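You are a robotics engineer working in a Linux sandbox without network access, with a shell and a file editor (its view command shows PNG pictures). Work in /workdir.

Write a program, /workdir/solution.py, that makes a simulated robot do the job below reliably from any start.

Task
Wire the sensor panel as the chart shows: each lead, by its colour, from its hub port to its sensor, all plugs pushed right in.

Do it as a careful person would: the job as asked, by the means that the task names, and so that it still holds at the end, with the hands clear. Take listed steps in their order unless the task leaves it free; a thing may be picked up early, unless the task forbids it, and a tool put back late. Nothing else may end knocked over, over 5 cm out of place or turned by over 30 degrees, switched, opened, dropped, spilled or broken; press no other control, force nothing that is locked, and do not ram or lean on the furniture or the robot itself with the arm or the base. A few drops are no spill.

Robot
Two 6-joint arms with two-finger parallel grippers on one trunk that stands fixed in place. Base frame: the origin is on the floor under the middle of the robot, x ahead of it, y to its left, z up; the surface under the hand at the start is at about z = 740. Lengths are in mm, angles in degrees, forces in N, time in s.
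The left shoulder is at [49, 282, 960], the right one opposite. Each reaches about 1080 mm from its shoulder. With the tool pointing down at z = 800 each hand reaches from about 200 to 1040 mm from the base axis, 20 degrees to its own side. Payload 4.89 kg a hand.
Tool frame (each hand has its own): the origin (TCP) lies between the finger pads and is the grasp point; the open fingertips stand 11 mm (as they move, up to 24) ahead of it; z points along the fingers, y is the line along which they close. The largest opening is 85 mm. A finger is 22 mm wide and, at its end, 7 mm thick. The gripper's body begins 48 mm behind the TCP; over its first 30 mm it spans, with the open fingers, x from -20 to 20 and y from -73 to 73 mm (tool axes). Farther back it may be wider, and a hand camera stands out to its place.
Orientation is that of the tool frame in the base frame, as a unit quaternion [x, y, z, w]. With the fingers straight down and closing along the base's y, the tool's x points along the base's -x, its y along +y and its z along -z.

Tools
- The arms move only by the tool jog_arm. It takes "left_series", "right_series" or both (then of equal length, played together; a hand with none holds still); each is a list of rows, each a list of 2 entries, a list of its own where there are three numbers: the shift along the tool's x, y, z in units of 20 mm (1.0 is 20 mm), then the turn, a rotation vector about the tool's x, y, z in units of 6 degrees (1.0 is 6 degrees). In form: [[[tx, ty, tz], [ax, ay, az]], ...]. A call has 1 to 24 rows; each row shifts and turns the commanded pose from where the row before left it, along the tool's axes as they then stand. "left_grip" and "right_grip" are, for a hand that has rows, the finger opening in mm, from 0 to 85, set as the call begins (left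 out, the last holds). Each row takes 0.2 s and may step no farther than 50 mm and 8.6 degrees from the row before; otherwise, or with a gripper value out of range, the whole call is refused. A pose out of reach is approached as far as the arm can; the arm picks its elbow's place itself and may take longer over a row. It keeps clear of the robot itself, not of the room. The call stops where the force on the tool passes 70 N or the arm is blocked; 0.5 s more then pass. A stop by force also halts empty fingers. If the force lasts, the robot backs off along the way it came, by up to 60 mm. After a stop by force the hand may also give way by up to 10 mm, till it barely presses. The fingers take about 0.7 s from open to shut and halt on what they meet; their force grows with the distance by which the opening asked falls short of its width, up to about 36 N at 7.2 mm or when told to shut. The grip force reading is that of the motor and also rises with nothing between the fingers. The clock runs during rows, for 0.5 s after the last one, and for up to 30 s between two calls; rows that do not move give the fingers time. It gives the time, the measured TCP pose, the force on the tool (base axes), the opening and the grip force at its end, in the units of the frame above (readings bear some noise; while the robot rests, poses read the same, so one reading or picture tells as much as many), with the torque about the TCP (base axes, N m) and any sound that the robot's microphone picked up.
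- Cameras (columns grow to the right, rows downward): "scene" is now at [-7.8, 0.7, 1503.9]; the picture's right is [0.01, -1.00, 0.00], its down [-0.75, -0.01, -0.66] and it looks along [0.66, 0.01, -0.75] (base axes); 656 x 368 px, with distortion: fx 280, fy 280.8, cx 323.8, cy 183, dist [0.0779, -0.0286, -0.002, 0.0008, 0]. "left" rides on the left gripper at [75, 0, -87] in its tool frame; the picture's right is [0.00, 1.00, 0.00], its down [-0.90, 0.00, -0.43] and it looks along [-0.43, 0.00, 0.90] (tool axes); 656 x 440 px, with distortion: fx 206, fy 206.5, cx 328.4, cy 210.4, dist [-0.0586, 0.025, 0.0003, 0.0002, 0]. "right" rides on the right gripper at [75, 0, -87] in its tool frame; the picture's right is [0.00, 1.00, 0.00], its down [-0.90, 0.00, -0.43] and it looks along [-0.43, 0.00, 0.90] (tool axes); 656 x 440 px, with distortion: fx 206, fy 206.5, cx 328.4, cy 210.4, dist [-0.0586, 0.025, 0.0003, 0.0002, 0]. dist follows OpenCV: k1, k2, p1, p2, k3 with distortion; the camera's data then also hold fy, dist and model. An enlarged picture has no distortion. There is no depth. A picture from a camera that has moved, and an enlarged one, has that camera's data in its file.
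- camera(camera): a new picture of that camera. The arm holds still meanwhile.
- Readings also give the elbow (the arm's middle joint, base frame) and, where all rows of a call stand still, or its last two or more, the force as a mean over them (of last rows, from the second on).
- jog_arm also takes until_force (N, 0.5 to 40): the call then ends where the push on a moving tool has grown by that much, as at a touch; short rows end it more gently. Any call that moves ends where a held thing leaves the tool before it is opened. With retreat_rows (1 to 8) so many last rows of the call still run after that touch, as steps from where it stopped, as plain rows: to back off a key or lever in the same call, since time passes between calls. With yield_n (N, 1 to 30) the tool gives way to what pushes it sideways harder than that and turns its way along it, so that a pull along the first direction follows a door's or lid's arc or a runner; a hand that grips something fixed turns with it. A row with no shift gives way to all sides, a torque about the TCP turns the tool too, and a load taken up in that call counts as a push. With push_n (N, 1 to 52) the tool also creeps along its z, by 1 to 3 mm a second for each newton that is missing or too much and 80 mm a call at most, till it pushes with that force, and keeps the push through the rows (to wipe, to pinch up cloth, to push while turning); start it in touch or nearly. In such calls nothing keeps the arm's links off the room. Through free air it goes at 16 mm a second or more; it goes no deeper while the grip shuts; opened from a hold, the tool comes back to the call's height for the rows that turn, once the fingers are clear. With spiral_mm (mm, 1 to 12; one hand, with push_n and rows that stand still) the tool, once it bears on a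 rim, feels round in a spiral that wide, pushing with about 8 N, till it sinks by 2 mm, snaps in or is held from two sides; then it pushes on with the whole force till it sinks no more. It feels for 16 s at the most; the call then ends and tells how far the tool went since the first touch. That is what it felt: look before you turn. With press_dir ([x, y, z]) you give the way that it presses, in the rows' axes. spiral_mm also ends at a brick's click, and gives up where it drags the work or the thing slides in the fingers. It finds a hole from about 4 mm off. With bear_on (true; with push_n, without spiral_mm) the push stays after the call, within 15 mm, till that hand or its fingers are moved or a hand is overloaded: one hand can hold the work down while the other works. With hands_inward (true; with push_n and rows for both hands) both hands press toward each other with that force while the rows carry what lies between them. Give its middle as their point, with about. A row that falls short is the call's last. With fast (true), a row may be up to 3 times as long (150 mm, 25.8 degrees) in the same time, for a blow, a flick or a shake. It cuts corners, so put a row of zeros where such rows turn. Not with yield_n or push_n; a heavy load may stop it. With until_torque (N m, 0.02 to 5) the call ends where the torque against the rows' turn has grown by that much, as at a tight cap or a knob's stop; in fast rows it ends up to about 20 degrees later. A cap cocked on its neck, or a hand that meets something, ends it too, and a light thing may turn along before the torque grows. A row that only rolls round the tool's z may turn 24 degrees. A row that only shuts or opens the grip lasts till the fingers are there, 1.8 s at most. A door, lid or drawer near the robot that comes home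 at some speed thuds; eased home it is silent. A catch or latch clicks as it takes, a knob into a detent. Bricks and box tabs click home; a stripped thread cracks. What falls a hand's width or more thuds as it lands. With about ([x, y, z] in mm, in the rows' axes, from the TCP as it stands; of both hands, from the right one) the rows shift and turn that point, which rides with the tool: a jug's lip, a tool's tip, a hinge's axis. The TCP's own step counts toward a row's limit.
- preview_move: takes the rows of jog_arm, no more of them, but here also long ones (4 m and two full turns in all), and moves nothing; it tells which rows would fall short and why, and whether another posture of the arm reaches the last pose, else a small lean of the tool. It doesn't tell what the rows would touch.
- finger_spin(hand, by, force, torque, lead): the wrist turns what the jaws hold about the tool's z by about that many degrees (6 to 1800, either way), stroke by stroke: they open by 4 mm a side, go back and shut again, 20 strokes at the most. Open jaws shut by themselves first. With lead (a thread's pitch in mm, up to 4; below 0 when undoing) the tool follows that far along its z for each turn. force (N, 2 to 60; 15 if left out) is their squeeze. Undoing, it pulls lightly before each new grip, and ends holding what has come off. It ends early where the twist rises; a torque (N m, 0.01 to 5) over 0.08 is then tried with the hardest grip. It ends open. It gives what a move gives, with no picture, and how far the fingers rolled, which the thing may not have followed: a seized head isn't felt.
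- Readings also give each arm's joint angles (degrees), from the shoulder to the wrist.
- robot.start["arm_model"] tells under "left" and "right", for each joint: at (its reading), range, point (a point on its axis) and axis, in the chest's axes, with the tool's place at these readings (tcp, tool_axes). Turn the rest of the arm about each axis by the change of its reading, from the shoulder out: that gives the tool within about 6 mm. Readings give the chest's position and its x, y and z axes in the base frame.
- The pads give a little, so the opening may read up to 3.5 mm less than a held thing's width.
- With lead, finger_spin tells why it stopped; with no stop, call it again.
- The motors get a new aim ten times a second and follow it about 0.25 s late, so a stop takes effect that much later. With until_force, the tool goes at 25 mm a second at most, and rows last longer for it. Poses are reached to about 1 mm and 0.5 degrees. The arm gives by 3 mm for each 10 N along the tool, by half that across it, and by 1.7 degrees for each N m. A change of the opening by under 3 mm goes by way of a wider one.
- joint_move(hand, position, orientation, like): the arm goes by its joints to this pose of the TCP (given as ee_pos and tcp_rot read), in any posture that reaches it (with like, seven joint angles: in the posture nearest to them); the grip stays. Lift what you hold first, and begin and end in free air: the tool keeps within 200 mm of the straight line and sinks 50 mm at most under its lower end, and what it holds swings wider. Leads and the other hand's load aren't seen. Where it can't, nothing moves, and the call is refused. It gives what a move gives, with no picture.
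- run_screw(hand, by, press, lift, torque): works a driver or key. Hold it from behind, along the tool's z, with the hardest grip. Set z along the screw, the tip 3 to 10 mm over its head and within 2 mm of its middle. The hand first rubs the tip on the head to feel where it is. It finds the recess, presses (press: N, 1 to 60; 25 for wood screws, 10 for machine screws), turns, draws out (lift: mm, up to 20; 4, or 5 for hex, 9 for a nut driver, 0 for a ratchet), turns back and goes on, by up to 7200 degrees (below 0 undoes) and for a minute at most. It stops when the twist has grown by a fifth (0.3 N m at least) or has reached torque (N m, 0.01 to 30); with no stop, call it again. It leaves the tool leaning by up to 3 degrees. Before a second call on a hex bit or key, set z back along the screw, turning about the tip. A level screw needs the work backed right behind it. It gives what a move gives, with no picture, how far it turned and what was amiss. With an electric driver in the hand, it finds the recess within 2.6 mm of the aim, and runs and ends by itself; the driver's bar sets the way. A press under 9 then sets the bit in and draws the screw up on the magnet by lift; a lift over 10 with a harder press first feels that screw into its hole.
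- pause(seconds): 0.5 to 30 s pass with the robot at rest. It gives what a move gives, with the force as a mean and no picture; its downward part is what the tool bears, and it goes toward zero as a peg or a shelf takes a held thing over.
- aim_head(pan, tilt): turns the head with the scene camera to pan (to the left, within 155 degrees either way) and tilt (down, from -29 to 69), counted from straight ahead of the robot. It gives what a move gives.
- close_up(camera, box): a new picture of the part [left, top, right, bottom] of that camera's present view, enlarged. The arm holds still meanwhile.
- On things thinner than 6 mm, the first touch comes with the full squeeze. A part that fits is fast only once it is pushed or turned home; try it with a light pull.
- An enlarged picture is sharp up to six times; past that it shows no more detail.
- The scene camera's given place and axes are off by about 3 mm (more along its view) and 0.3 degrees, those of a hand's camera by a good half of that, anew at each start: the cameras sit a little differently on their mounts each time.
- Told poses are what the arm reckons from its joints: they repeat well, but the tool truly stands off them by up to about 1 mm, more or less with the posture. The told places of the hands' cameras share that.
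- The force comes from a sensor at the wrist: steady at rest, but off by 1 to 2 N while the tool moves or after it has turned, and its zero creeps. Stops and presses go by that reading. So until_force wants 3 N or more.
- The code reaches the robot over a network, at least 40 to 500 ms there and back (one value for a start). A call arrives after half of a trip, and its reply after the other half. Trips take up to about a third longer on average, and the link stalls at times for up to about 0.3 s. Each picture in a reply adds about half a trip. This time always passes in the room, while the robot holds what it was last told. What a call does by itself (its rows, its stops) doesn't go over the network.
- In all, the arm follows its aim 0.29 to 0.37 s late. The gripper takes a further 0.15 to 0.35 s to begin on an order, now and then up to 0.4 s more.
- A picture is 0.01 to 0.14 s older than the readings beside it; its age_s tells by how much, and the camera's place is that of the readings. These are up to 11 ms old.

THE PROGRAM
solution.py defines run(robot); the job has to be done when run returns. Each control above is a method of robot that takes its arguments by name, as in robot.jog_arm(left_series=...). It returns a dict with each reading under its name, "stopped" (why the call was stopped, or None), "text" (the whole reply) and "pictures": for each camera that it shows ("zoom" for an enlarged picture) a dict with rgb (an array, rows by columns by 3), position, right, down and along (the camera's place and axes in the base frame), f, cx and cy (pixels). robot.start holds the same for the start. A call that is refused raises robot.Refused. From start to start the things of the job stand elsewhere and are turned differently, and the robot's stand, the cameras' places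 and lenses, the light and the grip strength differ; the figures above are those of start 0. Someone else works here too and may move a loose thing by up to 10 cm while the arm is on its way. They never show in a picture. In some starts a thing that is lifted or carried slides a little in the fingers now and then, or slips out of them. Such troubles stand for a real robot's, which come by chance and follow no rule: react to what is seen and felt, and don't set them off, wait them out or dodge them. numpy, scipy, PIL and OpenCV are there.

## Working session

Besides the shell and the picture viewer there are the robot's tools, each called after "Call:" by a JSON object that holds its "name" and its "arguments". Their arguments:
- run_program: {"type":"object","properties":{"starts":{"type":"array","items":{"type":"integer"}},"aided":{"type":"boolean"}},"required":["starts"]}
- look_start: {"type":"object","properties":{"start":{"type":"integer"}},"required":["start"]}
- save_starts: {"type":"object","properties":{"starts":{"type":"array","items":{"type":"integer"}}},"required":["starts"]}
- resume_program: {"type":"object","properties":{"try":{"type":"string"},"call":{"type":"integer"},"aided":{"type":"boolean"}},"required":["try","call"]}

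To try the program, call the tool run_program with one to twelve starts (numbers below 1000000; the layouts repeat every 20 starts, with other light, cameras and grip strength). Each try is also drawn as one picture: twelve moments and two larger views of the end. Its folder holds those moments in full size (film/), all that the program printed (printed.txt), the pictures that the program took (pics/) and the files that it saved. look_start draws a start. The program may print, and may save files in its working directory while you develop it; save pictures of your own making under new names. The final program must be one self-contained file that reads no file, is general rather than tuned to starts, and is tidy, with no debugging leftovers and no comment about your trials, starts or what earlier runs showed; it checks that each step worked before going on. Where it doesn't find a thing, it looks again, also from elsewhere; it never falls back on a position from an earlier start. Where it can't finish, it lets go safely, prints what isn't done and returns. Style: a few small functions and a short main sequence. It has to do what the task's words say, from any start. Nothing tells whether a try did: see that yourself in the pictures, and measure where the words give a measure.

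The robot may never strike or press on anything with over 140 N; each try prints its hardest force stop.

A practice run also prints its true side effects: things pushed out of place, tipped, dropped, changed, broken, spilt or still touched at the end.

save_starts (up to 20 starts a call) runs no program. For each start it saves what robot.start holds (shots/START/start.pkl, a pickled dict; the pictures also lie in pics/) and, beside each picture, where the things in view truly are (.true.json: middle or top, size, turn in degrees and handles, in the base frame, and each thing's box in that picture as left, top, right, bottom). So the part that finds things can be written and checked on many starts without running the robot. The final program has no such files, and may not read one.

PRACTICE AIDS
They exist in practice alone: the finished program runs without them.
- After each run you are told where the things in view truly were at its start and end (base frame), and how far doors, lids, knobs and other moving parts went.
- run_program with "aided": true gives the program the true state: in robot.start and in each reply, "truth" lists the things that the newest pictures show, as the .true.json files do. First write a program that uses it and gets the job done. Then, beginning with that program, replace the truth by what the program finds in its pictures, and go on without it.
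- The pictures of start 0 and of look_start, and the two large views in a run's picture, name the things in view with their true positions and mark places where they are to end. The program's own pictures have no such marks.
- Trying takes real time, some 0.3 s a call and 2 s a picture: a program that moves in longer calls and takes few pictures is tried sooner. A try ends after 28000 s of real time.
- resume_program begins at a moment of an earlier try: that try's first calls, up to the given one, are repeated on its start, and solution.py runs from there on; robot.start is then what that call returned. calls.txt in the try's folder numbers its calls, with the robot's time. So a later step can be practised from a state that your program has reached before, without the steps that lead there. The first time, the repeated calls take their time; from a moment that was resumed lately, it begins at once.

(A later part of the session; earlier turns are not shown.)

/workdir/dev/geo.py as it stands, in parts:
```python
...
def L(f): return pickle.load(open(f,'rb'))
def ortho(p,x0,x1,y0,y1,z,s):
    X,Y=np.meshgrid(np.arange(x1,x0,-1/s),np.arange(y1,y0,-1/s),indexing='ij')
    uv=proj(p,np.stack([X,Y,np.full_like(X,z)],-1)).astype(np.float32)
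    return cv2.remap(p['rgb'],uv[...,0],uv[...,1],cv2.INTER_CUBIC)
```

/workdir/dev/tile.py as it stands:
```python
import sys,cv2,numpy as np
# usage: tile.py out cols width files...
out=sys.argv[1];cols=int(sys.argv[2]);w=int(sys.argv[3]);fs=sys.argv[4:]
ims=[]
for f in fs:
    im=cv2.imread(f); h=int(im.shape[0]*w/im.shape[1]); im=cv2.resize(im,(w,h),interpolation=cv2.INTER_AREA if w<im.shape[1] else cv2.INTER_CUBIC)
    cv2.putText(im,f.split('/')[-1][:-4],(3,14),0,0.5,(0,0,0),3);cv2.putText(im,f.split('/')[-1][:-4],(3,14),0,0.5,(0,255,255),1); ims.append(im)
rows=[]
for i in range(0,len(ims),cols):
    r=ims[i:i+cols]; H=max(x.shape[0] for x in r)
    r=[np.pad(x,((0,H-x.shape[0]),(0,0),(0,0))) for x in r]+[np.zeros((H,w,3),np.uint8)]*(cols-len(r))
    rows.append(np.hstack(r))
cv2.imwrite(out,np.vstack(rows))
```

Call:
{"name": "run_program", "arguments": {"starts": [20,21,22,23,24,25,26,27], "aided": true}}

```text
start 20: the program ran to its end; ended at 35 s after 33 calls; force stops 0; side effects: sw red lead a is still touched; picture: runs/010_start20/film.png
truly, at the start (base frame, mm): blue sensor lead middle [625.0, 179.0, 742.0]; blue sensor plug middle [486.0, 180.0, 745.0], turned 90.0 degrees; blue sensor plug middle [765.0, 179.0, 745.0], turned -90.0 degrees; yellow sensor lead middle [631.0, -279.0, 742.0]; yellow sensor plug middle [491.0, -273.0, 745.0], turned 87.0 degrees; yellow sensor plug middle [770.0, -286.0, 745.0], turned -93.0 degrees; white sensor lead middle [631.0, 138.0, 742.0]; white sensor plug middle [492.0, 147.0, 745.0], turned 86.0 degrees; white sensor plug middle [770.0, 129.0, 745.0], turned -94.0 degrees; red sensor lead middle [657.0, -414.0, 742.0]; red sensor plug middle [523.0, -376.0, 745.0], turned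 74.0 degrees; red sensor plug middle [792.0, -451.0, 745.0], turned -106.0 degrees; purple sensor lead middle [728.0, 245.0, 742.0]; purple sensor plug middle [593.0, 212.0, 745.0], turned 104.0 degrees; purple sensor plug middle [864.0, 278.0, 745.0], turned -76.0 degrees; green sensor lead middle [694.0, -357.0, 742.0]
truly, at the end (base frame, mm): blue sensor lead middle [625.0, 179.0, 742.0]; blue sensor plug middle [486.0, 180.0, 745.0], turned 90.0 degrees; blue sensor plug middle [765.0, 179.0, 745.0], turned -90.0 degrees; yellow sensor lead middle [631.0, -279.0, 742.0]; yellow sensor plug middle [491.0, -273.0, 745.0], turned 87.0 degrees; yellow sensor plug middle [770.0, -286.0, 745.0], turned -93.0 degrees; white sensor lead middle [631.0, 138.0, 742.0]; white sensor plug middle [492.0, 147.0, 745.0], turned 86.0 degrees; white sensor plug middle [770.0, 129.0, 745.0], turned -94.0 degrees; red sensor lead middle [733.0, -406.0, 955.0]; red sensor plug middle [697.0, -399.0, 1060.0], turned 74.0 degrees; red sensor plug middle [715.0, -391.0, 815.0], turned -112.0 degrees; purple sensor lead middle [728.0, 245.0, 742.0]; purple sensor plug middle [593.0, 212.0, 745.0], turned 104.0 degrees; purple sensor plug middle [864.0, 278.0, 745.0], turned -76.0 degrees; green sensor lead middle [694.0, -357.0, 742.0]
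42.8 2,20,90,w10.8 | 2,20,90,w10.8 | 3,20,90,w10.8 | 3,20,90,w10.8 | 3,20,90,w10.8 | 3,20,90,w10.8 | 2,20,90,w10.8 | 3,20,90,w10.8 | 3,20,90,w10.8 | 3,20,90,w10.8 | 3,20,90,w10.8 | 2,20,90,w10.8 | 3,20,90,w10.8

start 21: the program ran to its end; ended at 37 s after 33 calls; force stops 0; side effects: sw red lead a is still touched; picture: runs/010_start21/film.png
truly, at the start (base frame, mm): blue sensor lead middle [738.0, 273.0, 742.0]; blue sensor plug middle [599.0, 266.0, 745.0], turned 93.0 degrees; blue sensor plug middle [878.0, 280.0, 745.0], turned -87.0 degrees; yellow sensor lead middle [832.0, -201.0, 743.0]; yellow sensor plug middle [692.0, -195.0, 746.0], turned 88.0 degrees; yellow sensor plug middle [971.0, -207.0, 745.0], turned -92.0 degrees; white sensor lead middle [750.0, 243.0, 742.0]; white sensor plug middle [611.0, 238.0, 745.0], turned 92.0 degrees; white sensor plug middle [890.0, 248.0, 745.0], turned -88.0 degrees; red sensor lead middle [757.0, -310.0, 742.0]; red sensor plug middle [619.0, -286.0, 745.0], turned 80.0 degrees; red sensor plug middle [894.0, -333.0, 745.0], turned -100.0 degrees; purple sensor lead middle [827.0, 365.0, 742.0]; purple sensor plug middle [694.0, 325.0, 745.0], turned 107.0 degrees; purple sensor plug middle [961.0, 405.0, 745.0], turned -73.0 degrees; green sensor lead middle [727.0, -198.0, 743.0]
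truly, at the end (base frame, mm): blue sensor lead middle [738.0, 273.0, 742.0]; blue sensor plug middle [599.0, 266.0, 745.0], turned 93.0 degrees; blue sensor plug middle [878.0, 280.0, 745.0], turned -87.0 degrees; yellow sensor lead middle [832.0, -201.0, 743.0]; yellow sensor plug middle [692.0, -195.0, 746.0], turned 88.0 degrees; yellow sensor plug middle [971.0, -207.0, 745.0], turned -92.0 degrees; white sensor lead middle [750.0, 243.0, 742.0]; white sensor plug middle [611.0, 238.0, 745.0], turned 92.0 degrees; white sensor plug middle [890.0, 248.0, 745.0], turned -88.0 degrees; red sensor lead middle [736.0, -402.0, 956.0]; red sensor plug middle [698.0, -401.0, 1061.0], turned 80.0 degrees; red sensor plug middle [719.0, -388.0, 817.0], turned -104.0 degrees; purple sensor lead middle [827.0, 365.0, 742.0]; purple sensor plug middle [694.0, 325.0, 745.0], turned 107.0 degrees; purple sensor plug middle [961.0, 405.0, 745.0], turned -73.0 degrees; green sensor lead middle [727.0, -198.0, 743.0]
23.8 2,20,90,w10.9 | 1,20,90,w10.9 | 2,19,90,w10.9 | 2,19,90,w10.9 | 1,20,90,w10.9 | 1,20,90,w10.9 | 2,20,90,w10.9 | 1,19,90,w10.9 | 1,20,90,w10.9 | 2,19,90,w10.9 | 2,20,90,w10.9 | 2,19,90,w10.9 | 2,20,90,w10.9

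start 22: the program ran to its end; ended at 33 s after 33 calls; force stops 0; side effects: sw red lead a is still touched; picture: runs/010_start22/film.png
truly, at the start (base frame, mm): blue sensor lead middle [718.0, 268.0, 742.0]; blue sensor plug middle [579.0, 273.0, 745.0], turned 88.0 degrees; blue sensor plug middle [858.0, 264.0, 745.0], turned -92.0 degrees; yellow sensor lead middle [709.0, -167.0, 742.0]; yellow sensor plug middle [569.0, -174.0, 745.0], turned 93.0 degrees; yellow sensor plug middle [848.0, -161.0, 745.0], turned -87.0 degrees; white sensor lead middle [717.0, 236.0, 742.0]; white sensor plug middle [577.0, 239.0, 745.0], turned 89.0 degrees; white sensor plug middle [856.0, 234.0, 745.0], turned -91.0 degrees; red sensor lead middle [764.0, -282.0, 742.0]; red sensor plug middle [627.0, -254.0, 745.0], turned 78.0 degrees; red sensor plug middle [901.0, -310.0, 745.0], turned -102.0 degrees; purple sensor lead middle [688.0, 330.0, 742.0]; purple sensor plug middle [549.0, 335.0, 745.0], turned 88.0 degrees; purple sensor plug middle [827.0, 324.0, 745.0], turned -92.0 degrees; green sensor lead middle [702.0, -240.0, 742.0]
truly, at the end (base frame, mm): blue sensor lead middle [718.0, 268.0, 742.0]; blue sensor plug middle [579.0, 273.0, 745.0], turned 88.0 degrees; blue sensor plug middle [858.0, 264.0, 745.0], turned -92.0 degrees; yellow sensor lead middle [709.0, -167.0, 742.0]; yellow sensor plug middle [569.0, -174.0, 745.0], turned 93.0 degrees; yellow sensor plug middle [848.0, -161.0, 745.0], turned -87.0 degrees; white sensor lead middle [717.0, 236.0, 742.0]; white sensor plug middle [577.0, 239.0, 745.0], turned 89.0 degrees; white sensor plug middle [856.0, 234.0, 745.0], turned -91.0 degrees; red sensor lead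 middle [736.0, -403.0, 954.0]; red sensor plug middle [698.0, -399.0, 1059.0], turned 78.0 degrees; red sensor plug middle [720.0, -389.0, 814.0], turned -106.0 degrees; purple sensor lead middle [688.0, 330.0, 742.0]; purple sensor plug middle [549.0, 335.0, 745.0], turned 88.0 degrees; purple sensor plug middle [827.0, 324.0, 745.0], turned -92.0 degrees; green sensor lead middle [725.0, -331.0, 752.0]
31.9 2,19,90,w10.9 | 3,19,90,w10.9 stopped in row 2 (right hand): the held thing left the tool; the commanded pose is now the measured one | 2,20,90,w10.9heard: thud | 3,20,90,w10.9 | 1,20,90,w10.9 | 2,19,90,w10.9 | 2,20,90,w10.9 | 2,20,90,w10.9 | 2,20,90,w10.9 | 1,20,90,w10.9 | 2,20,90,w10.9 | 2,20,90,w10.9 | 2,20,90,w10.9

start 23: the program ran to its end; ended at 32 s after 33 calls; force stops 0; side effects: sw red lead a is still touched; picture: runs/010_start23/film.png
truly, at the start (base frame, mm): blue sensor lead middle [734.0, 292.0, 746.0]; blue sensor plug middle [599.0, 257.0, 745.0], turned 105.0 degrees; blue sensor plug middle [869.0, 327.0, 745.0], turned -75.0 degrees; yellow sensor lead middle [652.0, -123.0, 742.0]; yellow sensor plug middle [518.0, -83.0, 745.0], turned 73.0 degrees; yellow sensor plug middle [785.0, -163.0, 745.0], turned -107.0 degrees; white sensor lead middle [659.0, 248.0, 742.0]; white sensor plug middle [519.0, 248.0, 745.0], turned 90.0 degrees; white sensor plug middle [798.0, 248.0, 745.0], turned -90.0 degrees; red sensor lead middle [741.0, -290.0, 742.0]; red sensor plug middle [603.0, -270.0, 745.0], turned 82.0 degrees; red sensor plug middle [879.0, -309.0, 745.0], turned -98.0 degrees; purple sensor lead middle [629.0, 304.0, 742.0]; purple sensor plug middle [489.0, 303.0, 745.0], turned 90.0 degrees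; purple sensor plug middle [768.0, 305.0, 745.0], turned -90.0 degrees; green sensor lead middle [630.0, -221.0, 742.0]
truly, at the end (base frame, mm): blue sensor lead middle [734.0, 292.0, 746.0]; blue sensor plug middle [599.0, 257.0, 745.0], turned 105.0 degrees; blue sensor plug middle [869.0, 327.0, 745.0], turned -75.0 degrees; yellow sensor lead middle [652.0, -123.0, 742.0]; yellow sensor plug middle [518.0, -83.0, 745.0], turned 73.0 degrees; yellow sensor plug middle [785.0, -163.0, 745.0], turned -107.0 degrees; white sensor lead middle [659.0, 248.0, 742.0]; white sensor plug middle [519.0, 248.0, 745.0], turned 90.0 degrees; white sensor plug middle [798.0, 248.0, 745.0], turned -90.0 degrees; red sensor lead middle [736.0, -397.0, 955.0]; red sensor plug middle [698.0, -399.0, 1060.0], turned 82.0 degrees; red sensor plug middle [716.0, -381.0, 816.0], turned -102.0 degrees; purple sensor lead middle [629.0, 304.0, 742.0]; purple sensor plug middle [489.0, 303.0, 745.0], turned 90.0 degrees; purple sensor plug middle [768.0, 305.0, 745.0], turned -90.0 degrees; green sensor lead middle [630.0, -221.0, 742.0]
41.1 2,20,90,w10.9 | 3,20,90,w10.9 | 3,20,90,w10.9 | 3,20,90,w10.9 | 3,21,90,w10.9 | 3,20,91,w10.9 | 2,20,90,w10.9 | 3,20,90,w10.9 | 2,21,90,w10.9 | 4,20,91,w10.9 | 3,21,90,w10.9 | 2,20,91,w10.9 | 3,21,90,w10.9

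start 24: the program ran to its end; ended at 39 s after 33 calls; force stops 0; side effects: sw red lead a is still touched; picture: runs/010_start24/film.png
truly, at the start (base frame, mm): blue sensor lead middle [628.0, 283.0, 742.0]; blue sensor plug middle [489.0, 271.0, 745.0], turned 95.0 degrees; blue sensor plug middle [767.0, 295.0, 745.0], turned -85.0 degrees; yellow sensor lead middle [657.0, -177.0, 742.0]; yellow sensor plug middle [518.0, -168.0, 745.0], turned 86.0 degrees; yellow sensor plug middle [797.0, -187.0, 745.0], turned -94.0 degrees; white sensor lead middle [612.0, 228.0, 742.0]; white sensor plug middle [473.0, 213.0, 745.0], turned 96.0 degrees; white sensor plug middle [751.0, 244.0, 745.0], turned -84.0 degrees; red sensor lead middle [589.0, -267.0, 742.0]; red sensor plug middle [450.0, -282.0, 745.0], turned 96.0 degrees; red sensor plug middle [727.0, -252.0, 745.0], turned -84.0 degrees; purple sensor lead middle [723.0, 321.0, 742.0]; purple sensor plug middle [584.0, 313.0, 745.0], turned 94.0 degrees; purple sensor plug middle [863.0, 330.0, 745.0], turned -86.0 degrees; green sensor lead middle [591.0, -208.0, 742.0]
truly, at the end (base frame, mm): blue sensor lead middle [628.0, 283.0, 742.0]; blue sensor plug middle [489.0, 271.0, 745.0], turned 95.0 degrees; blue sensor plug middle [767.0, 295.0, 745.0], turned -85.0 degrees; yellow sensor lead middle [657.0, -177.0, 742.0]; yellow sensor plug middle [518.0, -168.0, 745.0], turned 86.0 degrees; yellow sensor plug middle [797.0, -187.0, 745.0], turned -94.0 degrees; white sensor lead middle [612.0, 228.0, 742.0]; white sensor plug middle [473.0, 213.0, 745.0], turned 96.0 degrees; white sensor plug middle [751.0, 244.0, 745.0], turned -84.0 degrees; red sensor lead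 middle [737.0, -386.0, 957.0]; red sensor plug middle [697.0, -400.0, 1061.0], turned 96.0 degrees; red sensor plug middle [720.0, -370.0, 817.0], turned -87.0 degrees; purple sensor lead middle [723.0, 321.0, 742.0]; purple sensor plug middle [584.0, 313.0, 745.0], turned 94.0 degrees; purple sensor plug middle [863.0, 330.0, 745.0], turned -86.0 degrees; green sensor lead middle [591.0, -208.0, 742.0]
39.3 3,19,90,w10.9 | 4,19,90,w10.9 | 4,19,90,w10.9 | 4,20,90,w10.9 | 3,19,90,w10.9 | 4,20,90,w10.9 | 4,20,90,w10.9 | 4,19,90,w10.9 | 3,20,90,w10.9 | 4,20,90,w10.9 | 4,19,90,w10.9 | 4,19,90,w10.9 | 4,20,90,w10.9

start 25: the program ran to its end; ended at 36 s after 33 calls; force stops 0; side effects: sw red lead a is still touched; picture: runs/010_start25/film.png
truly, at the start (base frame, mm): blue sensor lead middle [638.0, 223.0, 742.0]; blue sensor plug middle [499.0, 231.0, 745.0], turned 87.0 degrees; blue sensor plug middle [777.0, 215.0, 745.0], turned -93.0 degrees; yellow sensor lead middle [592.0, -236.0, 742.0]; yellow sensor plug middle [453.0, -243.0, 745.0], turned 93.0 degrees; yellow sensor plug middle [731.0, -230.0, 745.0], turned -87.0 degrees; white sensor lead middle [607.0, 185.0, 742.0]; white sensor plug middle [468.0, 185.0, 745.0], turned 90.0 degrees; white sensor plug middle [747.0, 185.0, 745.0], turned -90.0 degrees; red sensor lead middle [584.0, -310.0, 742.0]; red sensor plug middle [445.0, -313.0, 745.0], turned 91.0 degrees; red sensor plug middle [724.0, -306.0, 745.0], turned -89.0 degrees; purple sensor lead middle [720.0, 269.0, 742.0]; purple sensor plug middle [581.0, 285.0, 745.0], turned 83.0 degrees; purple sensor plug middle [858.0, 252.0, 745.0], turned -97.0 degrees; green sensor lead middle [603.0, -274.0,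 742.0]
truly, at the end (base frame, mm): blue sensor lead middle [638.0, 223.0, 742.0]; blue sensor plug middle [499.0, 231.0, 745.0], turned 87.0 degrees; blue sensor plug middle [777.0, 215.0, 745.0], turned -93.0 degrees; yellow sensor lead middle [592.0, -236.0, 742.0]; yellow sensor plug middle [453.0, -243.0, 745.0], turned 93.0 degrees; yellow sensor plug middle [731.0, -230.0, 745.0], turned -87.0 degrees; white sensor lead middle [607.0, 185.0, 742.0]; white sensor plug middle [468.0, 185.0, 745.0], turned 90.0 degrees; white sensor plug middle [747.0, 185.0, 745.0], turned -90.0 degrees; red sensor lead middle [772.0, -415.0, 963.0]; red sensor plug middle [697.0, -400.0, 1061.0], turned 91.0 degrees; red sensor plug middle [815.0, -443.0, 830.0], turned -100.0 degrees; purple sensor lead middle [720.0, 269.0, 742.0]; purple sensor plug middle [581.0, 285.0, 745.0], turned 83.0 degrees; purple sensor plug middle [858.0, 252.0, 745.0], turned -97.0 degrees; green sensor lead middle [603.0, -274.0, 742.0]
39.4 3,19,90,w10.7 | 3,19,90,w10.7 | 3,20,90,w10.7 | 3,20,90,w10.7 | 3,20,90,w10.7 | 4,19,90,w10.7 | 3,20,90,w10.7 | 3,19,90,w10.7 | 3,21,90,w10.7 | 3,19,90,w10.7 | 3,20,90,w10.7 | 3,19,90,w10.7 | 3,20,90,w10.7

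start 26: the program ran to its end; ended at 36 s after 33 calls; force stops 0; side effects: sw red lead a is still touched; picture: runs/010_start26/film.png
truly, at the start (base frame, mm): blue sensor lead middle [678.0, 297.0, 742.0]; blue sensor plug middle [538.0, 298.0, 745.0], turned 89.0 degrees; blue sensor plug middle [817.0, 296.0, 745.0], turned -91.0 degrees; yellow sensor lead middle [657.0, -175.0, 742.0]; yellow sensor plug middle [517.0, -175.0, 745.0], turned 90.0 degrees; yellow sensor plug middle [796.0, -175.0, 745.0], turned -90.0 degrees; white sensor lead middle [655.0, 243.0, 742.0]; white sensor plug middle [516.0, 253.0, 745.0], turned 86.0 degrees; white sensor plug middle [795.0, 233.0, 745.0], turned -94.0 degrees; red sensor lead middle [720.0, -276.0, 742.0]; red sensor plug middle [581.0, -259.0, 745.0], turned 83.0 degrees; red sensor plug middle [858.0, -293.0, 745.0], turned -97.0 degrees; purple sensor lead middle [751.0, 349.0, 742.0]; purple sensor plug middle [615.0, 319.0, 745.0], turned 102.0 degrees; purple sensor plug middle [888.0, 378.0, 745.0], turned -78.0 degrees; green sensor lead middle [742.0, -231.0, 742.0]
truly, at the end (base frame, mm): blue sensor lead middle [678.0, 297.0, 742.0]; blue sensor plug middle [538.0, 298.0, 745.0], turned 89.0 degrees; blue sensor plug middle [817.0, 296.0, 745.0], turned -91.0 degrees; yellow sensor lead middle [657.0, -175.0, 742.0]; yellow sensor plug middle [517.0, -175.0, 745.0], turned 90.0 degrees; yellow sensor plug middle [796.0, -175.0, 745.0], turned -90.0 degrees; white sensor lead middle [655.0, 243.0, 742.0]; white sensor plug middle [516.0, 253.0, 745.0], turned 86.0 degrees; white sensor plug middle [795.0, 233.0, 745.0], turned -94.0 degrees; red sensor lead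 middle [736.0, -398.0, 956.0]; red sensor plug middle [697.0, -400.0, 1061.0], turned 83.0 degrees; red sensor plug middle [720.0, -384.0, 816.0], turned -102.0 degrees; purple sensor lead middle [751.0, 349.0, 742.0]; purple sensor plug middle [615.0, 319.0, 745.0], turned 102.0 degrees; purple sensor plug middle [888.0, 378.0, 745.0], turned -78.0 degrees; green sensor lead middle [742.0, -231.0, 742.0]
20.6 3,20,90,w10.8 | 3,20,90,w10.8 | 2,20,90,w10.8 | 3,20,90,w10.8 | 2,21,90,w10.8 | 3,20,90,w10.8 | 2,20,90,w10.8 | 3,19,90,w10.8 | 2,21,90,w10.8 | 2,20,90,w10.8 | 2,21,90,w10.8 | 2,20,90,w10.8 | 2,20,90,w10.8

start 27: the program ran to its end; ended at 39 s after 33 calls; force stops 0; side effects: sw red lead a is still touched; picture: runs/010_start27/film.png
truly, at the start (base frame, mm): blue sensor lead middle [570.0, 241.0, 742.0]; blue sensor plug middle [431.0, 245.0, 745.0], turned 88.0 degrees; blue sensor plug middle [710.0, 237.0, 745.0], turned -92.0 degrees; yellow sensor lead middle [573.0, -215.0, 742.0]; yellow sensor plug middle [433.0, -214.0, 745.0], turned 89.0 degrees; yellow sensor plug middle [712.0, -217.0, 745.0], turned -91.0 degrees; white sensor lead middle [568.0, 191.0, 742.0]; white sensor plug middle [429.0, 190.0, 745.0], turned 90.0 degrees; white sensor plug middle [708.0, 191.0, 745.0], turned -90.0 degrees; red sensor lead middle [589.0, -362.0, 742.0]; red sensor plug middle [459.0, -312.0, 745.0], turned 69.0 degrees; red sensor plug middle [720.0, -411.0, 745.0], turned -111.0 degrees; purple sensor lead middle [662.0, 290.0, 742.0]; purple sensor plug middle [525.0, 270.0, 745.0], turned 99.0 degrees; purple sensor plug middle [800.0, 311.0, 745.0], turned -81.0 degrees; green sensor lead middle [616.0, -277.0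, 742.0]
truly, at the end (base frame, mm): blue sensor lead middle [570.0, 241.0, 742.0]; blue sensor plug middle [431.0, 245.0, 745.0], turned 88.0 degrees; blue sensor plug middle [710.0, 237.0, 745.0], turned -92.0 degrees; yellow sensor lead middle [573.0, -215.0, 742.0]; yellow sensor plug middle [433.0, -214.0, 745.0], turned 89.0 degrees; yellow sensor plug middle [712.0, -217.0, 745.0], turned -91.0 degrees; white sensor lead middle [568.0, 191.0, 742.0]; white sensor plug middle [429.0, 190.0, 745.0], turned 90.0 degrees; white sensor plug middle [708.0, 191.0, 745.0], turned -90.0 degrees; red sensor lead middle [734.0, -412.0, 955.0]; red sensor plug middle [698.0, -400.0, 1061.0], turned 69.0 degrees; red sensor plug middle [718.0, -400.0, 815.0], turned -118.0 degrees; purple sensor lead middle [662.0, 290.0, 742.0]; purple sensor plug middle [525.0, 270.0, 745.0], turned 99.0 degrees; purple sensor plug middle [800.0, 311.0, 745.0], turned -81.0 degrees; green sensor lead middle [616.0, -277.0, 742.0]
31.6 3,20,90,w10.7 | 3,20,90,w10.7 | 3,20,90,w10.7 | 2,21,90,w10.7 | 3,20,90,w10.7 | 3,21,90,w10.7 | 2,21,90,w10.7 | 3,20,90,w10.7 | 3,21,90,w10.7 | 2,20,90,w10.7 | 2,21,90,w10.7 | 2,20,90,w10.7 | 2,20,90,w10.7
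```

```bash
cd /workdir
python3 - <<'E'
import sys; sys.path.insert(0,'dev')
from geo import *
for s in range(20,28):
    out=[]
    for i in range(13):
        p=L(f'runs/010_start{s}/a{i:02d}.pkl');a=p['rgb'].astype(float)+1
        m=(a[...,0]/a[...,1]>2.6)&(a[...,0]>40)
        n,lab,st,_=cv2.connectedComponentsWithStats(cv2.morphologyEx(m.astype(np.uint8),cv2.MORPH_OPEN,np.ones((5,35))))
        k=1+st[1:,4].argmax()
        out.append('%.1f'%((st[k,1]-p['cy'])/p['f']*125))
    print(s,out)
E
cd runs; python3 ../dev/tile.py ../dev/t.png 4 400 010_start22/t0.png 010_start22/a0[0-2].png 010_start23/a00.png 010_start23/a12.png 010_start21/t0.png 010_start26/t0.png
```

```text
20 ['11.0', '11.2', '14.0', '11.2', '14.2', '11.2', '14.0', '11.2', '14.0', '11.2', '14.2', '11.2', '14.0']
21 ['10.8', '13.1', '11.0', '10.8', '11.2', '10.8', '11.2', '10.8', '11.2', '10.8', '11.2', '10.8', '11.2']
22 ['13.0', '13.1', '16.1', '13.1', '16.3', '13.1', '16.3', '13.1', '16.3', '13.1', '16.3', '13.1', '16.3']
23 ['10.8', '13.7', '11.0', '10.8', '13.9', '10.9', '13.8', '10.9', '13.8', '10.9', '13.8', '10.8', '13.8']
24 ['10.3', '10.3', '10.4', '10.3', '10.4', '10.3', '10.4', '10.3', '10.4', '10.3', '10.4', '10.3', '13.3']
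25 ['9.5', '9.5', '12.5', '9.6', '12.5', '9.6', '12.5', '9.6', '12.5', '9.6', '12.5', '9.6', '12.5']
26 ['10.7', '10.7', '13.7', '10.7', '13.7', '10.7', '13.7', '10.7', '13.7', '10.7', '13.7', '10.7', '13.7']
27 ['10.5', '10.5', '13.5', '13.5', '13.3', '13.5', '13.3', '13.5', '13.3', '13.5', '13.3', '13.5', '13.3']
```

View /workdir/dev/t.png

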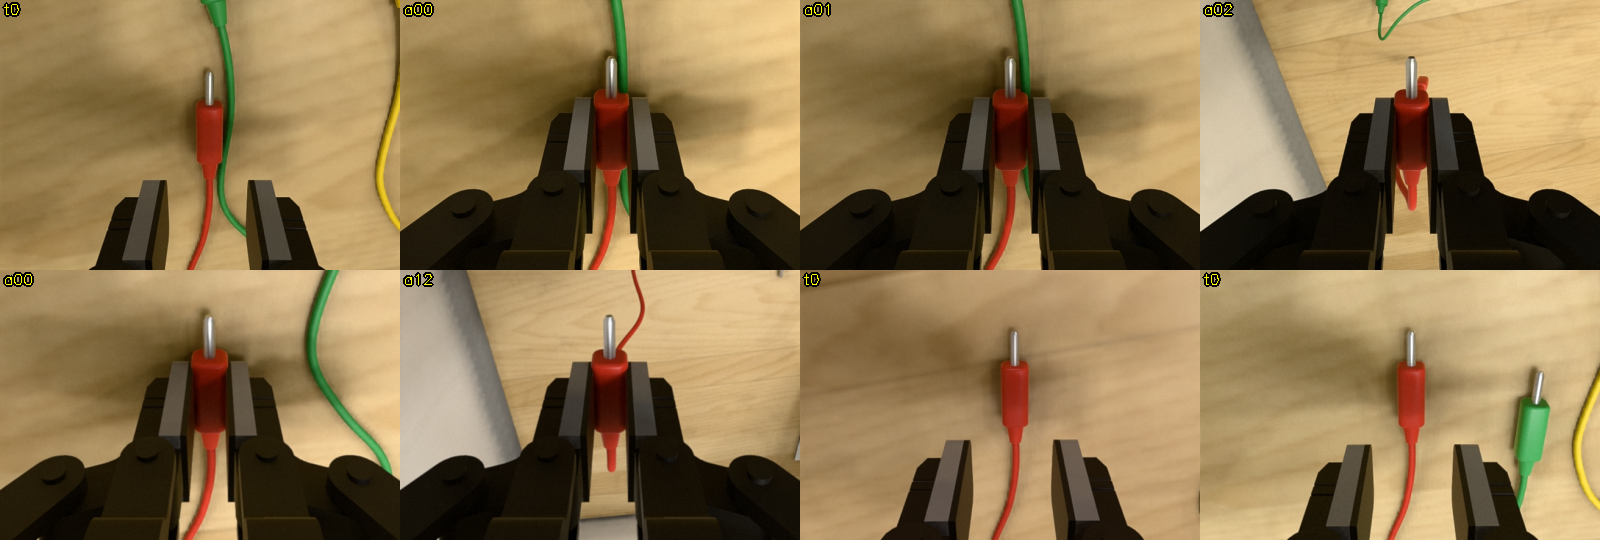

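```bash
cd /workdir
cat > dev/col.py <<'E'
import sys,json,glob; sys.path.insert(0,'/workdir/dev')
from geo import *
np.set_printoptions(precision=2,suppress=True,linewidth=200)
W=np.full((700,1400,3),255,np.uint8)
def chroma(rgb):
    l=np.log(rgb.astype(np.float32)+8);return np.stack([l[...,0]-l[...,1],l[...,2]-l[...,1]],-1)
def put(c,col,off):
    cv2.circle(W,(int(off+350+c[0]*170),int(300-c[1]*170)),2,tuple(int(x) for x in col[::-1]),-1)
rng=np.random.default_rng(0)
for s in range(10):
  for n in('sleft','sright'):
    p=L(f'runs/009_start{s}/{n}.pkl');sg=1 if n=='sleft' else -1
    o=ortho(p,560,860,*sorted((sg*220,sg*450)),742,1)
    c=chroma(o).reshape(-1,2);px=o.reshape(-1,3);w=np.median(c,0)
    d=np.linalg.norm(c-w,axis=1)
    for i in np.r_[rng.choice(len(c),150),rng.choice(np.where(d>0.25)[0],200)]:
        put(c[i],px[i],0);put(c[i]-w,px[i],700)
    if sg>0:print(s,'wood',w,np.median(px,0))
for s in range(20,28):
    p=L(f'runs/010_start{s}/t0.pkl');c=chroma(p['rgb'][:250]).reshape(-1,2);px=p['rgb'][:250].reshape(-1,3);w=np.median(c,0);print(s,w,np.median(px,0))
for k in range(-2,3):
    for off in(0,700):
        cv2.line(W,(off+350+k*170,0),(off+350+k*170,700),(180,180,180));cv2.line(W,(off,300+k*170),(off+700,300+k*170),(180,180,180))
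cv2.imwrite('dev/t.png',W)
E
python3 dev/col.py
```

```text
0 wood [ 0.19 -0.36] [182. 149. 101.]
1 wood [ 0.16 -0.33] [228. 193. 137.]
2 wood [ 0.17 -0.34] [223. 186. 131.]
3 wood [ 0.16 -0.28] [219. 185. 138.]
4 wood [ 0.14 -0.27] [194. 168. 127.]
5 wood [ 0.16 -0.3 ] [170. 143. 105.]
6 wood [ 0.15 -0.28] [220. 187. 140.]
7 wood [ 0.18 -0.3 ] [200. 165. 120.]
8 wood [ 0.16 -0.33] [235. 199. 142.]
9 wood [ 0.2  -0.35] [219. 177. 123.]
20 [ 0.18 -0.37] [156. 128.  86.]
21 [ 0.2  -0.34] [166. 135.  94.]
22 [ 0.17 -0.41] [159. 133.  85.]
23 [ 0.16 -0.34] [175. 148. 103.]
24 [ 0.23 -0.41] [160. 127.  82.]
25 [ 0.15 -0.35] [172. 146. 100.]
26 [ 0.14 -0.32] [183. 160. 114.]
27 [ 0.19 -0.44] [174. 145.  89.]
```

View /workdir/dev/t.png

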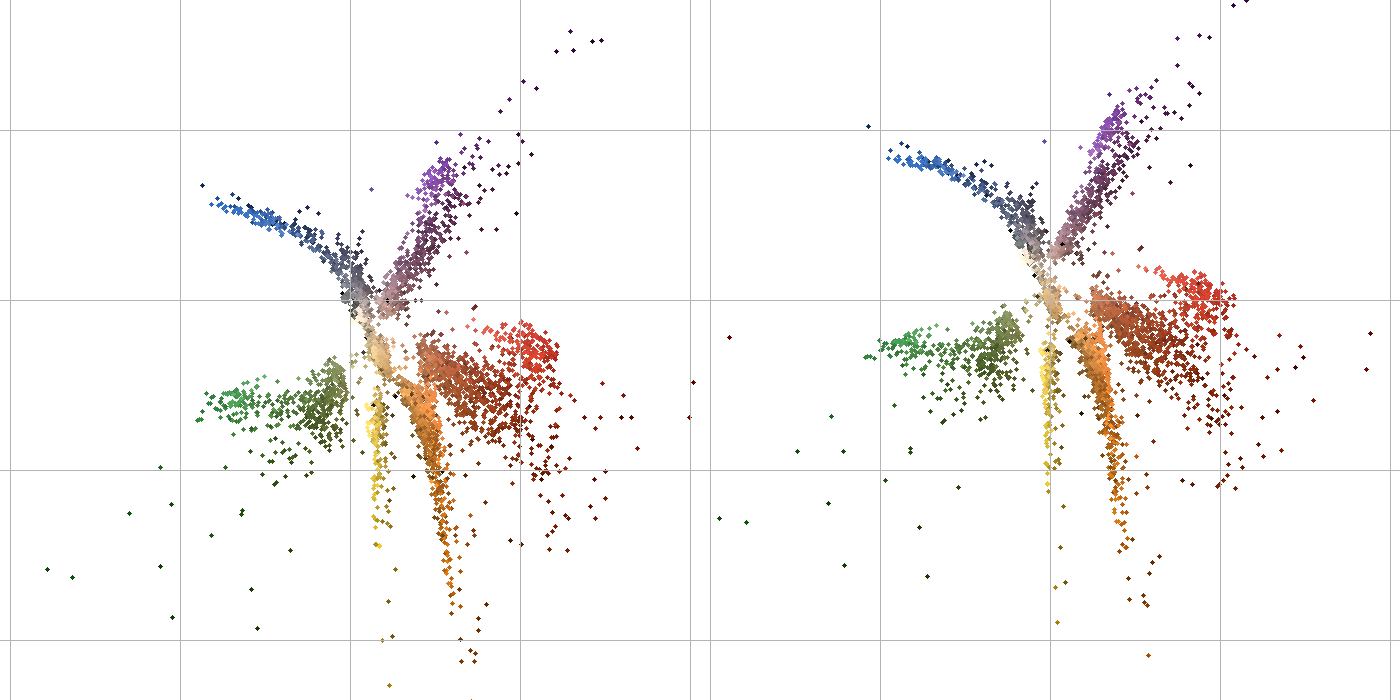

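```bash
cd /workdir; mkdir -p src; cat > src/a_base.py <<'E'
"""Wire the sensor panel as its chart shows.

A lead is picked off the table by one plug. Each hand in turn then takes the plug that
hangs from the other hand, pin down, and the two plugs go into their sensor and hub port.
Lengths are in mm, angles in degrees, forces in N.
"""
import itertools
from collections import namedtuple

import cv2
import numpy as np
from scipy.optimize import least_squares
from scipy.spatial.transform import Rotation

UP = np.array([0.0, 0.0, 1.0])
SIDE = {"left": 1, "right": -1}
OTHER = {"left": "right", "right": "left"}

# The panel in its own frame (x away from the robot): seven hub ports, then seven sensors.
JACKS = np.array([[x, pitch * (3 - i), 0.0] for x, pitch in ((-48, 34), (48, 45)) for i in range(7)])
JACK_HEIGHT = 30.6
NOMINAL_TABLE = 740.0

# Lead colours as hue, hue tolerance and least chroma in CIE Lab. White has no hue.
HUES = {"red": (36, 14, 22), "orange": (62, 10, 40), "yellow": (92, 11, 42),
        "green": (143, 28, 16), "blue": (272, 24, 18), "purple": (318, 20, 20)}
COLOURS = [*HUES, "white"]

# A plug in its own frame: the origin is the middle of its square body, z runs along the pin.
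PLUG_WIDTH = 11.0
PIN_TIP = np.array([0.0, 0.0, 27.0])
FINGERTIP = 24.0          # ahead of the TCP, with the fingers nearly shut

Pose = namedtuple("Pose", "p R")


class Trouble(Exception):
    """A step did not work out."""


# ---------------------------------------------------------------- geometry

def turn(*vector):
    return Rotation.from_rotvec(vector, degrees=True).as_matrix()


def heading(azimuth):
    return turn(0, 0, azimuth)[:, 0]


def azimuth_of(vector):
    return np.degrees(np.arctan2(vector[1], vector[0])) % 360


def attitude(azimuth, lean=0.0):
    """Fingers down, the camera on the side given by azimuth, the hand leaning to that side."""
    return turn(0, 0, azimuth) @ turn(180, 0, 0) @ turn(0, -lean, 0)


def placed(pose, points):
    return pose.p + np.asarray(points) @ pose.R.T


def compose(a, b):
    return Pose(placed(a, b.p), a.R @ b.R)


def inverse(a):
    return Pose(-a.R.T @ a.p, a.R.T)


def nudged(pose, change):
    """The pose after a shift (change[:3]) and a turn (change[3:]) in its own axes."""
    return compose(pose, Pose(np.asarray(change[:3], float), turn(*change[3:])))


def block(middle, half):
    return middle + np.array(list(itertools.product((-1, 1), repeat=3))) * half


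# ---------------------------------------------------------------- pictures

class View:
    """A picture with its camera's pose (x right, y down, z along) and lens."""

    def __init__(self, picture):
        self.rgb = picture["rgb"]
        axes = np.stack([picture[name] for name in ("right", "down", "along")], axis=1)
        self.pose = Pose(np.array(picture["position"], float), axes)
        self.focal = np.array([picture["f"], picture.get("fy", picture["f"])])
        self.middle = np.array([picture["cx"], picture["cy"]])
        self.radial = picture.get("dist", (0, 0))[:2]

    def project(self, points, pose=None):
        pose = pose or self.pose
        local = (np.asarray(points) - pose.p) @ pose.R
        flat = local[..., :2] / np.maximum(local[..., 2:], 1.0)
        r2 = np.minimum((flat ** 2).sum(-1, keepdims=True), 4.0)
        return flat * (1 + self.radial[0] * r2 + self.radial[1] * r2 ** 2) * self.focal + self.middle

    def ray(self, pixel):
        """The direction through a pixel of an enlarged (so undistorted) picture."""
        way = self.pose.R @ np.append((pixel - self.middle) / self.focal, 1.0)
        return way / np.linalg.norm(way)

    def scale(self, point):
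        """Pixels to the millimetre at that point."""
        return self.focal[0] / ((point - self.pose.p) @ self.pose.R[:, 2])

    def plan(self, middle, half, scale):
        """The level square round middle, seen from above: rows run along x, columns along y."""
        steps = np.arange(-round(half * scale), round(half * scale) + 1) / scale
        x, y = np.meshgrid(steps, steps, indexing="ij")
        pixels = self.project(middle + np.stack([x, y, 0 * x], -1)).astype(np.float32)
        return cv2.remap(self.rgb, pixels, None, cv2.INTER_LINEAR)


def disc(diameter):
    size = 2 * int(diameter / 2) + 1
    return cv2.getStructuringElement(cv2.MORPH_ELLIPSE, (size, size))


def colour_mask(rgb, colour):
    lab = cv2.cvtColor(cv2.GaussianBlur(rgb.astype(np.float32) / 255, (0, 0), 0.7), cv2.COLOR_RGB2Lab)
    light, chroma = lab[..., 0], np.hypot(lab[..., 1], lab[..., 2])
    if colour == "white":
        return ((chroma < 10 + 0.1 * light) & (light > 42)).astype(np.uint8)
    hue, tolerance, least = HUES[colour]
    off = (np.degrees(np.arctan2(lab[..., 2], lab[..., 1])) - hue + 180) % 360 - 180
    return ((np.abs(off) < tolerance) & (chroma > least)).astype(np.uint8)

E
cat > dev/t1.py <<'E'
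import sys; sys.path.insert(0,'/workdir/dev')
import pickle
exec(open('/workdir/src/a_base.py').read())
L=lambda f:pickle.load(open(f,'rb'))
print(attitude(180),attitude(180,30))
PAL={'red':(255,0,0),'orange':(255,140,0),'yellow':(255,255,0),'green':(0,200,0),'blue':(0,90,255),'purple':(190,0,255),'white':(255,255,255)}
def paint(rgb):
    o=(rgb*0.25).astype(np.uint8)
    for c in COLOURS:o[colour_mask(rgb,c)>0]=PAL[c]
    return o
if __name__=='__main__':
    ims=[paint(L(f'runs/009_start{s}/panel.pkl')['rgb'])[:330] for s in(1,2,3,8)]+[paint(L(f)['rgb'])[:330] for f in('runs/010_start26/t0.pkl','runs/005_start0/s3.pkl')]
    cv2.imwrite('dev/t.png',np.vstack([np.hstack(ims[i:i+2]) for i in(0,2,4)])[...,::-1])
E
python3 dev/t1.py
```

```text
[[-1.00000000e+00  1.22464680e-16  1.49975978e-32]
 [ 1.22464680e-16  1.00000000e+00  1.22464680e-16]
 [ 0.00000000e+00  1.22464680e-16 -1.00000000e+00]] [[-8.66025404e-01  1.22464680e-16  5.00000000e-01]
 [ 1.67289864e-16  1.00000000e+00  4.48251839e-17]
 [-5.00000000e-01  1.22464680e-16 -8.66025404e-01]]
```

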